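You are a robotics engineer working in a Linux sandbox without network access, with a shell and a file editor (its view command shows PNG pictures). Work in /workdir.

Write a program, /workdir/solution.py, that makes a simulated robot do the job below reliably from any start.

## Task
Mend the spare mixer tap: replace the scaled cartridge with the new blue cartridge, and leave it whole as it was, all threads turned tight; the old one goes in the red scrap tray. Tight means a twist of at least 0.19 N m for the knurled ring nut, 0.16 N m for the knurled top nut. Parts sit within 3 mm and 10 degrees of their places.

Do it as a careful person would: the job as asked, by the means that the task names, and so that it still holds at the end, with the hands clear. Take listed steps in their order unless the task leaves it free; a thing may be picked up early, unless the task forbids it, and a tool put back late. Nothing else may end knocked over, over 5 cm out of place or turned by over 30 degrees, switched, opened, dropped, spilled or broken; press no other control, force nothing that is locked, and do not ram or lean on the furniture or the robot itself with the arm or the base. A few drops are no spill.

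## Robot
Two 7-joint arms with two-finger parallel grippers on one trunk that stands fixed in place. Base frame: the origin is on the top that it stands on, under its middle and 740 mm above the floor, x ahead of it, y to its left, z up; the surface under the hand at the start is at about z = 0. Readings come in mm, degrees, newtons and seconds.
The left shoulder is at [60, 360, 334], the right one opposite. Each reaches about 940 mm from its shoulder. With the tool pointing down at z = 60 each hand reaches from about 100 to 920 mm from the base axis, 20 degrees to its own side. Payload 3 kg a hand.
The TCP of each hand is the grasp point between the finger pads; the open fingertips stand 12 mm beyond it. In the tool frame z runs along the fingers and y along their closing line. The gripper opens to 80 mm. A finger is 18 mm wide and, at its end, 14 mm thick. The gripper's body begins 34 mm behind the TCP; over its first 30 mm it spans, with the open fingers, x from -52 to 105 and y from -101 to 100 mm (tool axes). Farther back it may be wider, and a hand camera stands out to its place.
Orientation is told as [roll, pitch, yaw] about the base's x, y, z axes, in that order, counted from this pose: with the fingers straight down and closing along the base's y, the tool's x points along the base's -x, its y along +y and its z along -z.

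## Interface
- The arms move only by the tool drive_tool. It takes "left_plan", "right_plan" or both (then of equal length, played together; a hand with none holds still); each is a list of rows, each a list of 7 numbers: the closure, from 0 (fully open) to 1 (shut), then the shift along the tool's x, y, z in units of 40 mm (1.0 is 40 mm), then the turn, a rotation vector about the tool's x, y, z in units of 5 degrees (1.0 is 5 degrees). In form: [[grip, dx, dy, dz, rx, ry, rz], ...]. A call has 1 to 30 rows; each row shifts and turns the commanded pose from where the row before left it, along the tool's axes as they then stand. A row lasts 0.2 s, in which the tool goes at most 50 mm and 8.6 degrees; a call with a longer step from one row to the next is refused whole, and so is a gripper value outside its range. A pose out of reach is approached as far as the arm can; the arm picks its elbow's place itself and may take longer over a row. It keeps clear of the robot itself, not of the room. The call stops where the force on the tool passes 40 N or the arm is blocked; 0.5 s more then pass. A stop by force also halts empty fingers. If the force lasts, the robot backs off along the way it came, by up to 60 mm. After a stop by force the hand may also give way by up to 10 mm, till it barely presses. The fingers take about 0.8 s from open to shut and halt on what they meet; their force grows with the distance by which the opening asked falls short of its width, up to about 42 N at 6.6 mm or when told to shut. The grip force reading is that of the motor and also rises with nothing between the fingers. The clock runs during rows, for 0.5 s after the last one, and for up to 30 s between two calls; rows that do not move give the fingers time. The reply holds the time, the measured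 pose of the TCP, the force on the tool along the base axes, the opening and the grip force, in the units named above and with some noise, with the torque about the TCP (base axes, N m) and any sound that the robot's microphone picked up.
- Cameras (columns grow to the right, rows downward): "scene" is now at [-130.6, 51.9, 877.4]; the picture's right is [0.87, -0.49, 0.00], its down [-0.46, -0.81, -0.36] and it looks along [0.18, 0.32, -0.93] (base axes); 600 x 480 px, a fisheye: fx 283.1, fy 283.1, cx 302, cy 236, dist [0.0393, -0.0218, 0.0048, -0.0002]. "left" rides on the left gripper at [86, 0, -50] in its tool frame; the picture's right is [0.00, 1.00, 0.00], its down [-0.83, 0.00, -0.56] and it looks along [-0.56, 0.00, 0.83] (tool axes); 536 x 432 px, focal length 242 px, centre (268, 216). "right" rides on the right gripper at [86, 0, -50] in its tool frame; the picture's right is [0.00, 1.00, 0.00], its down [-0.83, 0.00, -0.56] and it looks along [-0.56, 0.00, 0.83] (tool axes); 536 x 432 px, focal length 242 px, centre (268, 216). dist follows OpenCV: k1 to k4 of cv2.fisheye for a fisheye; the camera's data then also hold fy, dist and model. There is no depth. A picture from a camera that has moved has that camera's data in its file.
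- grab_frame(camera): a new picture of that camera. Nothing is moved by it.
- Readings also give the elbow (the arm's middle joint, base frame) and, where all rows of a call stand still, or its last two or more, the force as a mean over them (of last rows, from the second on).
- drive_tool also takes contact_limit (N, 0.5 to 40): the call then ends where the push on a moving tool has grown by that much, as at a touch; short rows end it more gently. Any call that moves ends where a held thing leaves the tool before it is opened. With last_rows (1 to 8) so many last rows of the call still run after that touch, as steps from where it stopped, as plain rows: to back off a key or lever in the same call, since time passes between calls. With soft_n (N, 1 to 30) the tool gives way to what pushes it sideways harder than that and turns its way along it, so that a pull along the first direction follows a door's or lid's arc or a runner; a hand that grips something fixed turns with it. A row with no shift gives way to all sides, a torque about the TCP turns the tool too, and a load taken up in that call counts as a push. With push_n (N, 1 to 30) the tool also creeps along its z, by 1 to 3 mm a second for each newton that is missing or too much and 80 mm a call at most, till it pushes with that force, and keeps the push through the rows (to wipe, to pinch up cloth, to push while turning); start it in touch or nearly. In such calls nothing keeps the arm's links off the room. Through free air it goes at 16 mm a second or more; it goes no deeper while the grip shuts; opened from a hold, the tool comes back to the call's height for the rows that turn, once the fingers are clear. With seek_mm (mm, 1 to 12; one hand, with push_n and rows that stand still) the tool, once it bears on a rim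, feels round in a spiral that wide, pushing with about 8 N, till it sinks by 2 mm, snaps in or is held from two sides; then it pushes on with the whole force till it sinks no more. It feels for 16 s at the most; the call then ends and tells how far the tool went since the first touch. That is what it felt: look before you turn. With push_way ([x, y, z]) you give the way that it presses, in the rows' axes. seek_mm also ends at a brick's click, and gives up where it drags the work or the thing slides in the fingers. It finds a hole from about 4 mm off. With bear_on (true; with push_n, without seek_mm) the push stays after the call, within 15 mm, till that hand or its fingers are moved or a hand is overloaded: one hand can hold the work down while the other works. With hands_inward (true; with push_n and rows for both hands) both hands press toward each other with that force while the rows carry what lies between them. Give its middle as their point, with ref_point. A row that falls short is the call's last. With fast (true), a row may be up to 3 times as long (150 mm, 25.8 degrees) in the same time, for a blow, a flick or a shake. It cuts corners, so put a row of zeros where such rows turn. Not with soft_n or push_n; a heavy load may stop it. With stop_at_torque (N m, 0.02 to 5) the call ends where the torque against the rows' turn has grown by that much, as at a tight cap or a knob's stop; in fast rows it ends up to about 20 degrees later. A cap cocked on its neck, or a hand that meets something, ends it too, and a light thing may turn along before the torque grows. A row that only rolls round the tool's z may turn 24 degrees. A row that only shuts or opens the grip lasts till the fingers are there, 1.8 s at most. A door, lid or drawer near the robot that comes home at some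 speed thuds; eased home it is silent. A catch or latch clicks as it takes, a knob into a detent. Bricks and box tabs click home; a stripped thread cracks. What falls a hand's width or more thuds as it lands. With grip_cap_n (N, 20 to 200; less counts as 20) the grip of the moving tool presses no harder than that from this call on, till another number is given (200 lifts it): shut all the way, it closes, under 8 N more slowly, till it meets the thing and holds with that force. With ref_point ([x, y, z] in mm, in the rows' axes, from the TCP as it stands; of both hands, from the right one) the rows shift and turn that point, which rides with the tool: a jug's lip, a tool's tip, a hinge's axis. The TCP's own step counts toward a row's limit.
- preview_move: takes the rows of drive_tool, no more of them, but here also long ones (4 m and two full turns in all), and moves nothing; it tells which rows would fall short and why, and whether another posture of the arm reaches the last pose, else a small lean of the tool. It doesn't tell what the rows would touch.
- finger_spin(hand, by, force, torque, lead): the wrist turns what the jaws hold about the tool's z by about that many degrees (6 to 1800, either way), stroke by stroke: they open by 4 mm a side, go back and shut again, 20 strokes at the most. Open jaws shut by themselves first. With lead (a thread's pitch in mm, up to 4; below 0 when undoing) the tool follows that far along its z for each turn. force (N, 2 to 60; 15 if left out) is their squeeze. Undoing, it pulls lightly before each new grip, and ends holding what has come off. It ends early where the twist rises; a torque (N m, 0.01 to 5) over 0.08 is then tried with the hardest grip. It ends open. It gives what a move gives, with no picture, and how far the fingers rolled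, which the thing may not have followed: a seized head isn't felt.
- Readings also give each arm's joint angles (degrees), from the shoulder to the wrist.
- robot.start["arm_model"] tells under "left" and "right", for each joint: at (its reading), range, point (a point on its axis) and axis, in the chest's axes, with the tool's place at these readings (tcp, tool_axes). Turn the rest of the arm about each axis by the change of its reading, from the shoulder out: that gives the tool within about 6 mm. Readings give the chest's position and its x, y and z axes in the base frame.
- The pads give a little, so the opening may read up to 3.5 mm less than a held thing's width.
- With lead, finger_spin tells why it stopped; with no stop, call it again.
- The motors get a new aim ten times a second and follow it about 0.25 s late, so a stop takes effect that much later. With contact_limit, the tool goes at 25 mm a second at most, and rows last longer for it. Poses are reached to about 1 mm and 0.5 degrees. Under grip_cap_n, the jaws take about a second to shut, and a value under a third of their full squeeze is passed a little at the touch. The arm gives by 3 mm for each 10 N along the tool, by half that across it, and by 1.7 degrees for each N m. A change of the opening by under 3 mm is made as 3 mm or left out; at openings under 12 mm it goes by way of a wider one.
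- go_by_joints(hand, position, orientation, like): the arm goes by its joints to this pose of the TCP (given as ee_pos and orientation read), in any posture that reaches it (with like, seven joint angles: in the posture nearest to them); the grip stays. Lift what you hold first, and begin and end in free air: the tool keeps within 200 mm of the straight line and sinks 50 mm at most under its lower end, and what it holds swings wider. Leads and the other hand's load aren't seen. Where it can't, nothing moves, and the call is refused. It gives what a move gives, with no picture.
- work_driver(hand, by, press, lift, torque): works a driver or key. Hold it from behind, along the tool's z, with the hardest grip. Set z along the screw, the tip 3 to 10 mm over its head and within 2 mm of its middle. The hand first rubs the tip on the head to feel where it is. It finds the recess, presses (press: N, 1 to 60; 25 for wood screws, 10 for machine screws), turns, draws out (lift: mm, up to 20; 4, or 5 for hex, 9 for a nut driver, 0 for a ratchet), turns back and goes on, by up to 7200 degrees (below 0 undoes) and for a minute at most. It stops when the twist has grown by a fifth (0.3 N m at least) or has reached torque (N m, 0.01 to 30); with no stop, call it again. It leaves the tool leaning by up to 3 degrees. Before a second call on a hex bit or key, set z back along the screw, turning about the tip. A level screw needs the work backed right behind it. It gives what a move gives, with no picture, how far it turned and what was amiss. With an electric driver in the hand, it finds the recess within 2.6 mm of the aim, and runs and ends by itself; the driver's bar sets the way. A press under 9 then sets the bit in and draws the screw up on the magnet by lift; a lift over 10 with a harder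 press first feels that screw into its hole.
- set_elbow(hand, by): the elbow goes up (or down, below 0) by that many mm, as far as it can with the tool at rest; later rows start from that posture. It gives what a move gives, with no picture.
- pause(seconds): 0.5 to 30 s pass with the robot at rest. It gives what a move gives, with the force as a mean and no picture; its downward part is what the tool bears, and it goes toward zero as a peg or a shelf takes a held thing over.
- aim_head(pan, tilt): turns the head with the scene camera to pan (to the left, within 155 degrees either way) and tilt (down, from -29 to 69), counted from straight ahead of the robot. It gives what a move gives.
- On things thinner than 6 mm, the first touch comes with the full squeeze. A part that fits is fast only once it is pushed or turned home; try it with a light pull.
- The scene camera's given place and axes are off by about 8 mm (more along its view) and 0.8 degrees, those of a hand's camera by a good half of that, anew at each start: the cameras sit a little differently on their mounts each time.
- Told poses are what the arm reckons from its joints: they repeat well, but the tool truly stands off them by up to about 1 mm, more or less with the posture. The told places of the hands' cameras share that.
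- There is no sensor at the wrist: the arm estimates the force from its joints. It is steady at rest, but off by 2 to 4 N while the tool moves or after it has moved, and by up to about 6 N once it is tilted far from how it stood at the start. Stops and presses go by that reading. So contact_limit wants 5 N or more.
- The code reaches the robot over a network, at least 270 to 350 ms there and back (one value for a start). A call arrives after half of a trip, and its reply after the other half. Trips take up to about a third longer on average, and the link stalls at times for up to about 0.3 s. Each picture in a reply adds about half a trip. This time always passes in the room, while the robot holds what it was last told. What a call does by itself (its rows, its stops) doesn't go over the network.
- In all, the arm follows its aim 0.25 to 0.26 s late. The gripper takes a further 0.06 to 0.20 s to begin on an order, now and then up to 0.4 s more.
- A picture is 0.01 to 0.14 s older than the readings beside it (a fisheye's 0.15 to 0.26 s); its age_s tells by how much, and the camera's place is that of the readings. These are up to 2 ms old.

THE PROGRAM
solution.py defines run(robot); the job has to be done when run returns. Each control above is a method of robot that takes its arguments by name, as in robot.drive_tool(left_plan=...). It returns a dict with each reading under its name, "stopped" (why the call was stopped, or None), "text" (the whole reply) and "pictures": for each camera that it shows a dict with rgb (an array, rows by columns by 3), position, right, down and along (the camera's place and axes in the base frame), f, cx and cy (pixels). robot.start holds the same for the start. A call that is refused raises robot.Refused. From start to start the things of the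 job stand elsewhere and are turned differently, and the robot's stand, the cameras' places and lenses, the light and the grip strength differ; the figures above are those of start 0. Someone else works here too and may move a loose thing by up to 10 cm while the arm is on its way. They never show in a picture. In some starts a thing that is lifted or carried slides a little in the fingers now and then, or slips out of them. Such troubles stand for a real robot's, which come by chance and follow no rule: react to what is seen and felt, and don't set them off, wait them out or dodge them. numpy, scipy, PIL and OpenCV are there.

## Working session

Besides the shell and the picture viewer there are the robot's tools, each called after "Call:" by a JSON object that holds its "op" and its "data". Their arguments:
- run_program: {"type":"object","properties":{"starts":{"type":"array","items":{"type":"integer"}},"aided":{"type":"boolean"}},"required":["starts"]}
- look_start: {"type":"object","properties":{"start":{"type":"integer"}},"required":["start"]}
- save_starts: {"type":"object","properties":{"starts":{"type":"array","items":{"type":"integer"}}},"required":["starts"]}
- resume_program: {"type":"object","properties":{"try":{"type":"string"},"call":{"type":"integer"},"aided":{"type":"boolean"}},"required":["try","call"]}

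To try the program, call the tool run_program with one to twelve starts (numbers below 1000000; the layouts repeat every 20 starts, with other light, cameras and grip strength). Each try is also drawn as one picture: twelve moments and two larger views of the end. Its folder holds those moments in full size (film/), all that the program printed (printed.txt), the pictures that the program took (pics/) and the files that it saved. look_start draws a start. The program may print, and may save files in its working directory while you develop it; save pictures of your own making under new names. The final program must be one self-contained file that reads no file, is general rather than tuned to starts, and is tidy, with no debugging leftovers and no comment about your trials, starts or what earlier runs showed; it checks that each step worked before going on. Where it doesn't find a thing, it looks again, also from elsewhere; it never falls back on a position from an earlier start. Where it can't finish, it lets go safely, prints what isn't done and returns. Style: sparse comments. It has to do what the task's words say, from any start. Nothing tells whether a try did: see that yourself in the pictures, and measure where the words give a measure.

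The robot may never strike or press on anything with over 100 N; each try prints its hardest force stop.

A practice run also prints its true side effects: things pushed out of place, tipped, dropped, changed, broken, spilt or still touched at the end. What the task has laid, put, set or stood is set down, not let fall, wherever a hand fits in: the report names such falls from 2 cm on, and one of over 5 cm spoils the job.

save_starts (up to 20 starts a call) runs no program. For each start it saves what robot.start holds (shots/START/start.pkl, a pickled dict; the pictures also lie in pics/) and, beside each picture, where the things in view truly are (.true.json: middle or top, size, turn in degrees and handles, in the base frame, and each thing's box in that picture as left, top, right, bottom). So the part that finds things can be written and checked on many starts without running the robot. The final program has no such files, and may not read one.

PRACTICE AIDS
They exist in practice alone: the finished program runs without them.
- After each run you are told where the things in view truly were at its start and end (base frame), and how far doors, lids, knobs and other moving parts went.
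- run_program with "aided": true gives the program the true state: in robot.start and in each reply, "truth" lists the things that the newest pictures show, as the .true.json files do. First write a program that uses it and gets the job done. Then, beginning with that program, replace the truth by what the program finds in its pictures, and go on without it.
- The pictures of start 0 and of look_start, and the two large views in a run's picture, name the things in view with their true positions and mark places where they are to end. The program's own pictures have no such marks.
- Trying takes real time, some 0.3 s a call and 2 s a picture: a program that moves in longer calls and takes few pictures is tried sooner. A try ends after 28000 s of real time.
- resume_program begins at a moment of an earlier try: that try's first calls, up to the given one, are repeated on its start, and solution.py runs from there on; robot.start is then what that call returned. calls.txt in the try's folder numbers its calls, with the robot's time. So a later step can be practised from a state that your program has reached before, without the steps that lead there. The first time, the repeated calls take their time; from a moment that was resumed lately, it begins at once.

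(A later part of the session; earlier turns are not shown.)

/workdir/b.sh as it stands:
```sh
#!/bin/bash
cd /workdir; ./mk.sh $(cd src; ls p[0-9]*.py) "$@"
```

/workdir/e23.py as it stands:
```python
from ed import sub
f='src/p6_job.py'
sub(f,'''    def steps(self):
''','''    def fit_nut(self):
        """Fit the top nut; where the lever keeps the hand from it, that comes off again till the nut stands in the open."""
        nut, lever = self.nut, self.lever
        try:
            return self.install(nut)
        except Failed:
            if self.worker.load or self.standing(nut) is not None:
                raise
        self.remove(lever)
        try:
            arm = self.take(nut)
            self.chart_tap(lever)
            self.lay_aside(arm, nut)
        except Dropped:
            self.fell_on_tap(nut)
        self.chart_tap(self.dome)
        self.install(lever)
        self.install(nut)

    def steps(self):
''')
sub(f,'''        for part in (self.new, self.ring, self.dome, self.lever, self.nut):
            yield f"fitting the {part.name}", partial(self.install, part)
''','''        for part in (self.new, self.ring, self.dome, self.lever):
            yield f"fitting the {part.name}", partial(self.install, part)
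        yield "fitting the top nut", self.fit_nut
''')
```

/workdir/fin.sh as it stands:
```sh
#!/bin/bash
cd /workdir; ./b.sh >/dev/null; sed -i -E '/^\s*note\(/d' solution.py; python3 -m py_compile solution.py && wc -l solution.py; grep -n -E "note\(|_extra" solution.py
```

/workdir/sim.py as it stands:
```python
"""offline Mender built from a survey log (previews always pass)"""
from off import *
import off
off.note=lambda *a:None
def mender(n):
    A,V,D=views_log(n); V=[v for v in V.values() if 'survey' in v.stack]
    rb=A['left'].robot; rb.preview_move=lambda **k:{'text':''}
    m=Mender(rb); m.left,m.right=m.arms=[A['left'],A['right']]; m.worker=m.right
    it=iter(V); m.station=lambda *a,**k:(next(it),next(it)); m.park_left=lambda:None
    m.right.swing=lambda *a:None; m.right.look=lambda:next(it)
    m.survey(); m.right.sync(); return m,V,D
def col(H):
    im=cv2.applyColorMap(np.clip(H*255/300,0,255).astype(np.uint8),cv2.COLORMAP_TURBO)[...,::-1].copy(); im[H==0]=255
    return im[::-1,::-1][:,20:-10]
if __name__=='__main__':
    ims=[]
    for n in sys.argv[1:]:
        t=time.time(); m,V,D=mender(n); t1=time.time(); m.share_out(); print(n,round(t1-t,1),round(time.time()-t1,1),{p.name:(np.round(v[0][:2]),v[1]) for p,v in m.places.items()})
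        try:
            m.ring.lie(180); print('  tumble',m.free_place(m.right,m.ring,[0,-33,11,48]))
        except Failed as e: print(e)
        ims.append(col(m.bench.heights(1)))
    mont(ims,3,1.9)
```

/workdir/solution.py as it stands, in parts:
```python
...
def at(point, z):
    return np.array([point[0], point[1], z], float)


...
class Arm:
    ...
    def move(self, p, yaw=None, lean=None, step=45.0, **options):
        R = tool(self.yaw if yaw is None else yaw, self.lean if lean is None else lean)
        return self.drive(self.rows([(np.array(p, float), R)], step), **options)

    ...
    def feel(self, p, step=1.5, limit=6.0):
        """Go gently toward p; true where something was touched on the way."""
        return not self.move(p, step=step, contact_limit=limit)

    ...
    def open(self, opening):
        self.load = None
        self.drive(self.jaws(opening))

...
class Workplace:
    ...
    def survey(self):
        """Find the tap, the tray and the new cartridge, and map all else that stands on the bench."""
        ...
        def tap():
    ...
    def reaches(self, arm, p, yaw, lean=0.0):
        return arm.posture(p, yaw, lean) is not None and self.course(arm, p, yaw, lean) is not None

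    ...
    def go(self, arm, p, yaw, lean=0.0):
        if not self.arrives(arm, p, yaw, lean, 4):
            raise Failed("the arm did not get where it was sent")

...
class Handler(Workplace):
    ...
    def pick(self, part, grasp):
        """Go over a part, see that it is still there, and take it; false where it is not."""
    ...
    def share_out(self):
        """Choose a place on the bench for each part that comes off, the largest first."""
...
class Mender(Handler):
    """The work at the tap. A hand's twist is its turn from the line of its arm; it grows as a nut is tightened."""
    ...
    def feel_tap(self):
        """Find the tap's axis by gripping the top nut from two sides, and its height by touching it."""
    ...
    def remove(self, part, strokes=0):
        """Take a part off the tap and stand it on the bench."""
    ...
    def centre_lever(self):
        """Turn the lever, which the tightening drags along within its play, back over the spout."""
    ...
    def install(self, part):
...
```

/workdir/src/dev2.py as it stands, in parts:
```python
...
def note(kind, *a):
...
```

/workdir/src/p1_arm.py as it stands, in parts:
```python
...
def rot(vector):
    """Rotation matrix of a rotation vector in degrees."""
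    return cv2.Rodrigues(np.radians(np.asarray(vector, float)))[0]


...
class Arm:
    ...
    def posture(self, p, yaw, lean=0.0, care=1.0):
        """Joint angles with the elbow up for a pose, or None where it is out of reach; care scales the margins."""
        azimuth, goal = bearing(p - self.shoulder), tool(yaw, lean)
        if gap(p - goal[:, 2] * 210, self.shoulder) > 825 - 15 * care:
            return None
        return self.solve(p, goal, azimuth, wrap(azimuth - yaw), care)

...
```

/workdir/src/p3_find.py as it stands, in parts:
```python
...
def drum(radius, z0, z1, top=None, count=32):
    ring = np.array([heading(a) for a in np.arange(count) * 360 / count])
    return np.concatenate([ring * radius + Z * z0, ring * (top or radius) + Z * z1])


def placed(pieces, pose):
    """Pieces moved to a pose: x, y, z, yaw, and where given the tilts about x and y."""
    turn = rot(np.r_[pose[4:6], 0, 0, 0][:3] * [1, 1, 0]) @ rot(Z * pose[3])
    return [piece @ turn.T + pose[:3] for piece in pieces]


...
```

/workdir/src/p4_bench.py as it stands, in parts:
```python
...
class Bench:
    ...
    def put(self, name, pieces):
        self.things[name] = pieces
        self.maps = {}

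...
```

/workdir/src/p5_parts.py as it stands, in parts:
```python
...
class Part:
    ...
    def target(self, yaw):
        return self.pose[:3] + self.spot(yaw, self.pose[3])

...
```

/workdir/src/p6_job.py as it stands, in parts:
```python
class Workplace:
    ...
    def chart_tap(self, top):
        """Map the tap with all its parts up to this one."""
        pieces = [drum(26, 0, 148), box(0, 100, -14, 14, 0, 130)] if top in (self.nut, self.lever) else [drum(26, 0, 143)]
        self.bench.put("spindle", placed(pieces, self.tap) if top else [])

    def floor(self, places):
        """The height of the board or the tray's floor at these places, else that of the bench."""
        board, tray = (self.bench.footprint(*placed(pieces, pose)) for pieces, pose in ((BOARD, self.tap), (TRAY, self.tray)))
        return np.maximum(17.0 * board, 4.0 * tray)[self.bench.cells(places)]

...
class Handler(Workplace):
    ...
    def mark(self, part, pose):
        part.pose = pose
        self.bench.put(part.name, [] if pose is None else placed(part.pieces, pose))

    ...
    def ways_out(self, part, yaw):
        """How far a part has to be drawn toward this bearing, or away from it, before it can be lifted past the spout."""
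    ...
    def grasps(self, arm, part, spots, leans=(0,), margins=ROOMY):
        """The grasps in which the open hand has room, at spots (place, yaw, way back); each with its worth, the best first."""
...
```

```bash
cd /workdir && sed -i "s#f='src/p6_job.py'#f='p6_job.py'#" e23.py && python3 e23.py && cat > t62.py <<'E'
from sim import *
m,V,D=mender(sys.argv[1]); m.right.aim_p=np.array([300.,100,300])
m.use=lambda a:a; m.reaches=lambda arm,p,yaw,lean=0: arm.posture(p,yaw,lean) is not None
m.mark(m.new,None); m.bench.put('scrap',placed([drum(20,0,78)],m.tray))
part=m.nut
def ok(top,p):
    m.chart_tap(top); part.pose=np.r_[p[:2],m.floor(p),0.]; part.grasp=None
    for part.hold in part.holds[0][:2]:
        for arm in (m.right,m.left):
            for lean in (0,15,30,-30,42,48,-15,-42):
                spots=[(part.target(yaw),yaw,b) for yaw in np.arange(0,360,7.5) for b in m.ways_out(part,yaw)]
                if m.grasps(arm,part,spots,[lean],m.NARROW[-1:]): return True
    return False
for along in range(165,-90,-15):
    row=''
    for side in range(90,-91,-15):
        p=m.axis+rot(Z*m.spout)@[along,side,0]
        if np.hypot(along,side)<38: row+=' T'; continue
        row+=' .' if ok(m.lever,p) else ' o' if ok(m.dome,p) else ' #'
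    print(f'{along:4d}',row,flush=True)
E
(time python3 t62.py 054_start1100 > /tmp/a.txt 2>&1) 2>&1 | grep real & (python3 t62.py 054_start1114 > /tmp/b.txt 2>&1); wait; paste /tmp/a.txt /tmp/b.txt
```

```text
real	4m9.068s
 165  # # . . . . . . . . . . .	 165  . . . . # # # # # . . . .
 150  # # . . . . . . . . . . .	 150  . . . . # # # # # # . . .
 135  # # # . . # o . . . . . .	 135  . . . . . . # # . . . . .
 120  # # # . . # # o . . . . .	 120  . . . . . o # o o . . . .
 105  # # o o # # # # # . . . .	 105  . . . # # # # # # o . . .
  90  # o # # # # # # # # . . .	  90  . . . # # # # # # # # . .
  75  . . # o # # # # # . . . .	  75  . . . . # # # # # o o . .
  60  . . o o # # # # # o o . .	  60  . . # o # # # # # o o o .
  45  . . # o # # # # # o # . .	  45  . . # # # # # # # # # # .
  30  . # # # # T T T # # # # .	  30  . # # # # T T T # # # # #
  15  o # # # T T T T T # # # .	  15  . # # # T T T T T # # # #
   0  . # # # T T T T T # # # .	   0  . # # # T T T T T # # # #
 -15  . . # # T T T T T # # # .	 -15  . # # # T T T T T # # # .
 -30  . . # # # T T T # # # # .	 -30  . # # # # T T T # # # # o
 -45  . . # . # # # # # . # . .	 -45  . . # . # # # # # . # # .
 -60  . . . # # # # # # # . . .	 -60  . . . # # # # # # # . # .
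 -75  . . . . . . . . . . . . .	 -75  . . . . . . . . . . . . #
```

```bash
cd /workdir && cat > src/x14.py <<'E'


def _steps(self):
    def job():
        self.survey(); self.share_out(); self.feel_tap()
        nut, arm = self.nut, self.right
        self.remove(nut, 5); self.remove(self.lever)
        real, kept = nut.pose.copy(), nut.grasp
        sign = 1 if int(abs(self.tap[0] * 1e4)) % 2 else -1
        found = None
        for along, side in [(a, s * k) for a in (116, 120, 110, 125) for s in (27, 30, 33, 24) for k in (sign, -sign)]:
            pose = np.r_[self.axis + rot(Z * self.spout) @ [along, side, 0], 0]
            nut.pose, nut.grasp = pose, None
            spots = [(nut.target(y), y, 0) for y in np.arange(0, 360, 7.5)]
            self.chart_tap(self.dome)
            free = self.grasps(arm, nut, spots, [15, 30, 42], (0,))
            self.chart_tap(self.lever)
            if free and not self.grasps(arm, nut, spots, [15, 30, 42, 48, -30], (0,)):
                found = free[0][1]; break
        self.chart_tap(self.dome)
        nut.pose, nut.grasp = real, kept
        note("spot", along, side, str(found and found[1:]))
        if not found: return
        for _, g in self.grasps(arm, nut, [(nut.target(y), y, 0) for y in range(0, 360, 15)], [found.lean]):
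            if self.reaches(arm, nut.target(g.yaw), g.yaw, g.lean) and self.pick(nut, g): break
        p = at(pose, nut.hang)
        self.go(arm, p + Z * 60, found.yaw, found.lean)
        arm.feel(p + Z * 6, 5, 9); arm.feel(p - Z * 5, 1.5)
        arm.open(nut.width + 8); arm.move(p + Z * 60)
        nut.grasp, nut.sure, nut.fallen = None, False, True
        self.mark(nut, pose)
        self.install(self.lever)
        note("now fit_nut")
        self.fit_nut()
        self.centre_lever()
    yield "test", job
Mender.steps = _steps
E
./b.sh dev1.py dev2.py x14.py; tail -c 300 solution.py
```

```text
2090 ../solution.py

        arm.open(nut.width + 8); arm.move(p + Z * 60)
        nut.grasp, nut.sure, nut.fallen = None, False, True
        self.mark(nut, pose)
        self.install(self.lever)
        note("now fit_nut")
        self.fit_nut()
        self.centre_lever()
    yield "test", job
Mender.steps = _steps
```

Call:
{"op": "run_program", "data": {"starts": [1120,1121,1122,1134], "aided": true}}

```text
start 1120: the program ran to its end; ended at 678 s after 430 calls; force stops 0; side effects: none; picture: runs/056_start1120/film.png
truly, at the start (base frame, mm): blue cartridge middle [309.0, 180.0, 36.0], turned 177.0 degrees; loose chrome lever middle [232.0, 35.0, 125.0], turned -90.0 degrees; chrome dome middle [232.0, -5.0, 103.0], turned -90.0 degrees; knurled top nut middle [232.0, -5.0, 141.0], turned -90.0 degrees; mend scrap top [88.0, 142.0, 4.0], turned 17.0 degrees; vent tube middle [412.0, -143.0, 51.0], turned 90.0 degrees; vent tube middle [412.0, -205.0, 51.0], turned 90.0 degrees; tap leaflet middle [520.0, 120.0, 133.0], turned -94.0 degrees; vent tube middle [412.0, -267.0, 51.0], turned 90.0 degrees; vent stand middle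 [412.0, -205.0, 23.0], turned -90.0 degrees; green baby bottle middle [307.0, -150.0, 55.0], turned -70.0 degrees; yellow baby bottle middle [307.0, -233.0, 55.0], turned -50.0 degrees
truly, at the end (base frame, mm): blue cartridge middle [309.0, 180.0, 36.0], turned 177.0 degrees; loose chrome lever middle [233.0, 34.0, 125.0], turned -91.0 degrees; chrome dome middle [232.0, -5.0, 103.0], turned -90.0 degrees; knurled top nut middle [232.0, -5.0, 141.0], turned -55.0 degrees; mend scrap top [88.0, 142.0, 4.0], turned 17.0 degrees; red scrap tray middle [88.0, 142.0, 13.0], turned 17.0 degrees; yellow hood middle [197.0, -143.0, 23.0], turned 90.0 degrees; vent tube middle [412.0, -143.0, 51.0], turned 90.0 degrees; yellow baby bottle middle [307.0, -233.0, 55.0], turned -50.0 degrees; vent tube middle [412.0, -205.0, 51.0], turned 90.0 degrees; tap leaflet middle [520.0, 120.0, 133.0], turned -94.0 degrees; vent stand middle [412.0, -205.0, 23.0], turned -90.0 degrees; vent tube middle [412.0, -267.0, 51.0], turned 90.0 degrees
The tap is mended.

start 1121: the program ran to its end; ended at 922 s after 540 calls; force stops 0; side effects: none; picture: runs/056_start1121/film.png
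truly, at the start (base frame, mm): blue cartridge middle [155.0, 164.0, 36.0], turned 70.0 degrees; loose chrome lever middle [282.0, 85.0, 125.0], turned -90.0 degrees; chrome dome middle [282.0, 45.0, 103.0], turned -90.0 degrees; knurled top nut middle [282.0, 45.0, 141.0], turned -90.0 degrees; mend scrap top [282.0, 285.0, 4.0], turned -90.0 degrees; vent tube middle [462.0, -93.0, 51.0], turned 90.0 degrees; vent tube middle [462.0, -155.0, 51.0], turned 90.0 degrees; vent tube middle [462.0, -217.0, 51.0], turned 90.0 degrees; vent stand middle [462.0, -155.0, 23.0], turned -90.0 degrees; tap leaflet middle [528.0, 230.0, 133.0], turned -97.0 degrees; pan support middle [347.0, 600.0, 22.0], turned -70.0 degrees; green baby bottle middle [357.0, -100.0, 55.0], turned -70.0 degrees; yellow baby bottle middle [357.0, -183.0, 55.0], turned -50.0 degrees; red scrap tray middle [282.0, 285.0, 13.0], turned -90.0 degrees
truly, at the end (base frame, mm): blue cartridge middle [155.0, 164.0, 36.0], turned 70.0 degrees; loose chrome lever middle [282.0, 84.0, 125.0], turned -91.0 degrees; chrome dome middle [282.0, 45.0, 103.0], turned -90.0 degrees; knurled top nut middle [282.0, 45.0, 141.0], turned 119.0 degrees; mend scrap top [282.0, 285.0, 4.0], turned -90.0 degrees; yellow hood middle [247.0, -93.0, 23.0], turned 90.0 degrees; green baby bottle middle [357.0, -100.0, 55.0], turned -70.0 degrees; red scrap tray middle [282.0, 285.0, 13.0], turned -90.0 degrees; tap leaflet middle [528.0, 230.0, 133.0], turned -97.0 degrees; vent tube middle [462.0, -155.0, 51.0], turned 90.0 degrees; teat middle [247.0, -249.0, 19.0], turned 90.0 degrees; vent stand middle [462.0, -155.0, 23.0], turned -90.0 degrees; vent tube middle [462.0, -217.0, 51.0], turned 90.0 degrees
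The tap is mended.

start 1122: the program ran to its end; ended at 246 s after 150 calls; force stops 0; side effects: none; picture: runs/056_start1122/film.png
truly, at the start (base frame, mm): loose chrome lever middle [282.0, 385.0, 125.0], turned -90.0 degrees; chrome dome middle [282.0, 345.0, 103.0], turned -90.0 degrees; knurled top nut middle [282.0, 345.0, 141.0], turned -90.0 degrees; mend scrap top [282.0, 585.0, 4.0], turned -90.0 degrees; vent tube middle [462.0, 83.0, 51.0], turned 90.0 degrees; vent tube middle [462.0, 145.0, 51.0], turned 90.0 degrees; vent tube middle [462.0, 207.0, 51.0], turned 90.0 degrees; yellow baby bottle middle [357.0, 117.0, 55.0], turned -50.0 degrees; vent stand middle [462.0, 145.0, 23.0], turned -90.0 degrees; green baby bottle middle [357.0, 200.0, 55.0], turned -70.0 degrees; baby bottle leaflet middle [631.0, -105.0, 133.0], turned -90.0 degrees; tap leaflet middle [628.0, 493.0, 133.0], turned -90.0 degrees; bottle holder middle [357.0, -105.0, 16.0], turned -90.0 degrees; teat middle [247.0, 51.0, 19.0], turned 90.0 degrees; green hood middle [247.0, -27.0, 23.0], turned 90.0 degrees; pink collar middle [247.0, 129.0, 10.0], turned 90.0 degrees
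truly, at the end (base frame, mm): blue cartridge middle [161.0, 576.0, 36.0], turned 18.0 degrees; loose chrome lever middle [121.0, 96.0, 8.0], turned 61.0 degrees; chrome dome middle [282.0, 345.0, 103.0], turned -90.0 degrees; knurled top nut middle [189.0, 61.0, 8.0], turned 174.0 degrees; scaled cartridge middle [281.0, 345.0, 107.0], turned -90.0 degrees; mend scrap top [282.0, 585.0, 4.0], turned -90.0 degrees; yellow hood middle [247.0, 207.0, 23.0], turned 90.0 degrees; pink collar middle [247.0, 129.0, 10.0], turned 90.0 degrees; teat middle [247.0, 51.0, 19.0], turned 90.0 degrees; green hood middle [247.0, -27.0, 23.0], turned 90.0 degrees; yellow baby bottle middle [357.0, 117.0, 55.0], turned -50.0 degrees; teat middle [247.0, -105.0, 19.0], turned 90.0 degrees; vent tube middle [462.0, 145.0, 51.0], turned 90.0 degrees; vent tube middle [462.0, 83.0, 51.0], turned 90.0 degrees; vent tube middle [462.0, 207.0, 51.0], turned 90.0 degrees; vent stand middle [462.0, 145.0, 23.0], turned -90.0 degrees
The tap is mended.

start 1134: the program ran to its end; ended at 514 s after 319 calls; force stops 0; side effects: none; picture: runs/056_start1134/film.png
truly, at the start (base frame, mm): blue cartridge middle [178.0, 169.0, 36.0], turned -108.0 degrees; loose chrome lever middle [282.0, 85.0, 125.0], turned -90.0 degrees; chrome dome middle [282.0, 45.0, 103.0], turned -90.0 degrees; knurled top nut middle [282.0, 45.0, 141.0], turned -90.0 degrees; mend scrap top [282.0, 285.0, 4.0], turned -90.0 degrees; tap leaflet middle [559.0, 195.0, 133.0], turned -106.0 degrees; vent tube middle [462.0, -93.0, 51.0], turned 90.0 degrees; vent tube middle [462.0, -155.0, 51.0], turned 90.0 degrees; vent tube middle [462.0, -217.0, 51.0], turned 90.0 degrees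; vent stand middle [462.0, -155.0, 23.0], turned -90.0 degrees; green baby bottle middle [357.0, -100.0, 55.0], turned -70.0 degrees; yellow baby bottle middle [357.0, -183.0, 55.0], turned -50.0 degrees; red scrap tray middle [282.0, 285.0, 13.0], turned -90.0 degrees; pan support middle [347.0, 600.0, 22.0], turned -70.0 degrees
truly, at the end (base frame, mm): blue cartridge middle [178.0, 169.0, 36.0], turned -108.0 degrees; loose chrome lever middle [282.0, 85.0, 125.0], turned -89.0 degrees; chrome dome middle [282.0, 45.0, 103.0], turned -90.0 degrees; knurled top nut middle [282.0, 45.0, 141.0], turned 132.0 degrees; mend scrap top [282.0, 285.0, 4.0], turned -90.0 degrees; yellow hood middle [247.0, -93.0, 23.0], turned 90.0 degrees; green baby bottle middle [357.0, -100.0, 55.0], turned -70.0 degrees; red scrap tray middle [282.0, 285.0, 13.0], turned -90.0 degrees; vent tube middle [462.0, -93.0, 51.0], turned 90.0 degrees; vent tube middle [462.0, -155.0, 51.0], turned 90.0 degrees; tap leaflet middle [559.0, 195.0, 133.0], turned -106.0 degrees; vent stand middle [462.0, -155.0, 23.0], turned -90.0 degrees
The tap is mended.
```

```bash
cd /workdir && ./fin.sh; for s in 1120 1121 1122 1134; do echo "== $s"; sed -n '/spot/,$p' runs/056_start$s/notes.txt | cut -c1-170 | grep -v -E " (lower|torque|carry) "; done
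```

```text
1951 solution.py
== 1120
147 spot 116 30 (np.float64(180.0), 30, 0, 8)
156 spy top nut v1 1.16p0e[-1.  1.] 0.02p0e[-16.4  16. ] moved2 tilt0
162 hold top nut r at[301.7 320.8  17.6] lean30 w22.7 inhand[-5.1  0.8  8.1] tilt0 
171 choice lever 0 [20 15 10  5] (np.int64(255), -0.1, 0, 16)
179 spy lever v1 1.08p0e[-0.2  0.4] moved1 tilt0
179 bar 255 err 0 0.65
184 hold lever r at[280.2 260.2  14.3] lean-0 w37.2 inhand[-0.2  1.2  6.3] tilt0 
201 standing lever -0.3
202 now fit_nut 
210 spy top nut v1 1.30p0e[-0.5  0.1] 1.17p180e[-0.2  0.2] 0.71p180e[  54.3 -138.6] moved1 tilt0
222 spy top nut v2 1.20p0e[-0.7  0.7] 0.95p180e[-0.3 -0.2] 0.33p0e[ 10.6 -25.4] moved0 tilt0
233 spy top nut v2 1.52p0e[-0.8  0.3] moved1 tilt0
233 choice top nut 0 [20 15 10  5] None
233 choice top nut 0 [  0  -5 -10] None
249 hold lever r at[231.6  -4.7 131.1] lean0 w37.2 inhand[ 0.3 -0.4  8.1] tilt4 
258 down lever -1.0
262 spy lever v1 1.11p0e[-1.1  0.6] 0.51p0e[-12.5   5.6] moved1 tilt0
262 bar 150 err -0 0.53
274 spy top nut v2 1.57p0e[-0.9  0.3] 0.57p0e[-65.   12.3] 0.44p0e[ 71.5 -48.7] moved1 tilt0
274 choice top nut 0 [20 15 10  5] None
275 choice top nut 0 [  0  -5 -10] (np.float64(180.0), 30, 0, 8)
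281 spy top nut v1 0.69p0e[-5.6 -0.2] 0.48p0e[14.  14.6] 0.46p0e[12.1 -3.2] moved1 tilt0
286 hold top nut r at[201.4 111.1  16.7] lean30 w22.7 inhand[-3.8  0.1  7.8] tilt0 
297 down top nut -0.3
301 spy top nut v1 1.11p0e[-0.7  0.2] moved1 tilt0
302 choice lever 0 [20 15 10  5] (np.int64(150), 0.1, 0, 16)
308 spy lever v1 0.80p0e[ 1.4 -0.3] 0.48p0e[-10.5   5.4] moved1 tilt0
308 bar 151 err 1 0.58
314 hold lever r at[281.1 269.5  15. ] lean0 w37.2 inhand[-1.6  0.3  7. ] tilt0 
325 seek lever h-0.2 d[ 0.  -2.1] F[-0.2 -0.6  1.3] the right tool went since the first touch: [-0.7, -1.3, -13.9] | stopped in row 2 (right hand): it sank and bears agai
333 standing lever -0.1
346 spy top nut v2 1.53p0e[-0.9  0.7] 0.76p0e[ 59.3 -24.9] 0.67p0e[  2.4 -95.1] moved1 tilt0
347 choice top nut 0 [20 15 10  5] (np.int64(180), 29.999999999999996, 0, 16)
353 spy top nut v1 1.07p0e[-0.5  0.5] moved1 tilt0
359 hold top nut r at[190.1 130.6  17.2] lean30 w22.7 inhand[-3.8  0.6  8.4] tilt0 
416 standing top nut 0.0
429 bar 90 err 1 0.78
== 1121
145 spot 116 30 (np.float64(180.0), 30, 0, 8)
153 choice lever 0 [20 15 10  5] (np.int64(165), -0.39999999999999997, 0, 16)
159 spy lever v1 1.13p0e[-0.2 -0.1] moved0 tilt0
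159 bar 166 err 1 0.55
176 spy lever v2 1.08p0e[-0.2  0.3] 0.46p0e[-49.3   2.9] 0.44p0e[150.   21.6] moved82 tilt0
176 bar 187 err 1 0.60
188 spy lever v2 1.10p0e[0.7 0.9] 0.49p0e[-13.2   0.6] 0.34p0e[-24.8  26.3] moved0 tilt0
188 bar 185 err -1 0.64
189 choice lever 0 [20 15 10  5] (np.float64(402.0800222923709), 42, 0, 16)
195 spy lever v1 1.37p0e[-0.4  0.2] 0.39p0e[-14.9  -3. ] moved1 tilt0
195 bar 185 err -1 0.60
201 hold lever r at[50.4 83.3 17. ] lean42 w36.8 inhand[-3.3 -0.2  9.1] tilt0 
213 seek lever h4.2 d[ 1.5 -2.5] F[3.  1.  2.7] the right tool went since the first touch: [1.1, -1.9, -10.2] | stopped in row 2 (right hand): it sank and bears again, or
216 seek lever h0.3 d[ 2.8 -4.2] F[1.7 3.7 0.5] the right tool went since the first touch: [1.0, -2.1, -3.9] | stopped in row 2 (right hand): it sank and bears again, or 
226 standing lever -0.8
227 now fit_nut 
235 spy top nut v1 0.83p0e[1.  0.6] 0.82p180e[1.6 1.5] 0.69p0e[ 46.3 130.9] moved72 tilt0
247 spy top nut v2 0.60p0e[ 1.1 -5.1] 0.48p180e[ 1.4 -7.3] 0.39p0e[  1.4 -21.7] moved1 tilt0
253 spy top nut v4 0.83p0e[0.5 0.7] 0.60p180e[1.3 1.3] 0.49p0e[ 100.  -143.3] moved72 tilt0
265 spy top nut v2 0.66p180e[ 1.1 -0.1] 0.63p0e[ 1.  -5.3] 0.42p0e[  1.7 -21.7] moved1 tilt0
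266 choice top nut 180 [20 15 10  5] (np.float64(352.5), 0, 0, 16)
272 spy top nut v1 0.73p180e[-4.6  1.6] 0.61p180e[ 8.7 -0.2] moved1 tilt0
278 hold top nut r at[200.7 111.6  17.8] lean-0 w22.6 inhand[ 0.6 -0.7  9.8] tilt0 
279 plan top nut 180 right -0.1 97.2 0 [   6.91  -14.13    0.    141.47   94.19   84.58 -144.48] [  6.83 -14.16   0.   141.48  94.13  84.63 -54.45]
296 handover 22.9 22.6
302 go True 
304 go True 
313 down top nut 1.9
317 spy top nut v1 1.34p0e[1.9 0.6] 0.27p0e[-12.9 -15.7] moved1 tilt180
330 spy top nut v1 1.01p180e[0.9 1. ] 0.68p0e[1.5 0.6] 0.67p0e[-42.6  11.9] moved1 tilt180
342 spy top nut v2 1.28p180e[0.7 0.7] 0.95p0e[0.9 1.7] 0.32p0e[  0.9 -15.2] moved1 tilt180
343 choice top nut 180 [20 15 10  5] (np.float64(22.7004855644755), 0, 0, 16)
349 spy top nut v1 1.53p180e[0.8 0.7] moved1 tilt180
354 hold top nut r at[358.8 319.8  16.9] lean0 w22.9 inhand[ 1.1 -0.4  8.9] tilt180 
355 plan top nut 180 right 0.0 329.9 0 [   6.92  -14.16    0.    141.5    94.24   84.55 -157.55] [  6.82 -14.2    0.   141.54  94.15  84.6  -67.52]
377 handover 22.9 22.9
389 down top nut 1.4
393 spy top nut v1 0.94p0e[-5.3  0.9] moved1 tilt0
403 spy top nut v1 1.20p0e[0.4 1. ] 0.92p180e[0.3 1.4] 0.74p0e[-45.   11.5] moved1 tilt0
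417 spy top nut v2 1.09p0e[0.1 0.9] 0.85p180e[-0.4  0.6] 0.30p0e[-19.5 -21.7] moved1 tilt0
430 spy top nut v2 1.61p0e[-0.1  0.6] moved1 tilt0
431 choice top nut 0 [20 15 10  5] (np.float64(382.1994765724764), 0, 0, 16)
439 spy top nut v1 0.78p0e[-3.8 -1. ] 0.46p0e[-13.7  -2.4] 0.28p0e[-14.4  16.4] moved1 tilt0
445 hold top nut r at[361.1 319.1  14.3] lean0 w22.6 inhand[ 0.1 -0.   6.3] tilt0 
503 standing top nut -0.2
516 bar 94 err 1 0.69
539 bar 90 err 1 0.71
== 1122
148 spot 125 -24 None
== 1134
146 spot 116 -30 (np.float64(0.0), 30, 0, 8)
156 choice lever 0 [20 15 10  5] (np.int64(225), 0.0, 0, 16)
162 spy lever v1 1.42p0e[ 0.6 -0.3] moved1 tilt0
162 bar 226 err 1 0.80
167 hold lever r at[159.2 119.7  14.6] lean0 w37.2 inhand[-0.9 -0.3  6.6] tilt0 
183 standing lever -0.2
184 now fit_nut 
190 spy top nut v1 0.97p0e[0.6 0.1] 0.87p180e[2.3 1.2] 0.68p180e[-6.1  0.2] moved181 tilt0
202 spy top nut v2 1.30p0e[0.5 0.7] 1.02p180e[0.3 0.1] 0.17p180e[25.9  3. ] moved1 tilt0
214 spy top nut v2 1.77p0e[0.3 0.7] moved1 tilt0
215 choice top nut 0 [20 15 10  5] (np.float64(217.5), 15, 0, 16)
221 spy top nut v1 0.92p0e[2.3 1.6] 0.09p0e[-11.6  16.8] moved1 tilt0
227 hold top nut r at[170.6  49.3  16.3] lean15 w23.0 inhand[-2.8 -0.1  7.8] tilt0 
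284 standing top nut -0.2
297 bar 96 err -1 0.77
318 bar 90 err -1 0.82
```

```bash
cd /workdir; ./fin.sh; python3 unused.py; grep -c "_steps\|pickle" solution.py
```

```text
1951 solution.py
unused def run
unused def __init__
unused def __init__
unused def __init__
unused def __init__
unused def __init__
stored only ['_']
carve unused locals ['votes']
long lines []
['# No picture shows the room to the right of the robot, so that elbow must not stand out.', '# The jaws have caught it by a thinner piece: let go only where it stands.', '# A way to hold a part: how high and how wide, how far from its middle, and at which turns of the hand against it.', '# In a skewed hold the jaws turn the part square as they shut.', '# A hand that comes to a part under the spout goes down so far back from it, and in and out level.', "# The hand's own view may be blocked: trust a part that was found unmoved after the last such miss.", '# It is on its thread, though it may have slid in the fingers.']
0
```

Call:
{"op": "run_program", "data": {"starts": [220], "aided": false}}

```text
start 220: the program ran to its end; ended at 973 s after 548 calls; force stops 0; side effects: none; picture: runs/057_start220/film.png
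truly, at the start (base frame, mm): blue cartridge middle [309.0, 180.0, 36.0], turned 177.0 degrees; loose chrome lever middle [232.0, 35.0, 125.0], turned -90.0 degrees; chrome dome middle [232.0, -5.0, 103.0], turned -90.0 degrees; knurled top nut middle [232.0, -5.0, 141.0], turned -90.0 degrees; mend scrap top [88.0, 142.0, 4.0], turned 17.0 degrees; tap leaflet middle [520.0, 120.0, 133.0], turned -94.0 degrees; vent tube middle [412.0, -143.0, 51.0], turned 90.0 degrees; vent tube middle [412.0, -205.0, 51.0], turned 90.0 degrees; vent tube middle [412.0, -267.0, 51.0], turned 90.0 degrees; vent stand middle [412.0, -205.0, 23.0], turned -90.0 degrees; green baby bottle middle [307.0, -150.0, 55.0], turned -70.0 degrees; yellow baby bottle middle [307.0, -233.0, 55.0], turned -50.0 degrees; pan support middle [297.0, 550.0, 22.0], turned -70.0 degrees
truly, at the end (base frame, mm): loose chrome lever middle [232.0, 34.0, 125.0], turned -90.0 degrees; chrome dome middle [232.0, -5.0, 103.0], turned -91.0 degrees; knurled top nut middle [232.0, -5.0, 141.0], turned 108.0 degrees; scaled cartridge middle [88.0, 142.0, 40.0], turned -44.0 degrees; mend scrap top [88.0, 142.0, 4.0], turned 17.0 degrees; red scrap tray middle [88.0, 142.0, 13.0], turned 17.0 degrees; yellow hood middle [197.0, -143.0, 23.0], turned 90.0 degrees; tap leaflet middle [520.0, 120.0, 133.0], turned -94.0 degrees
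The new cartridge slipped out of the fingers.
The tap is mended.
```

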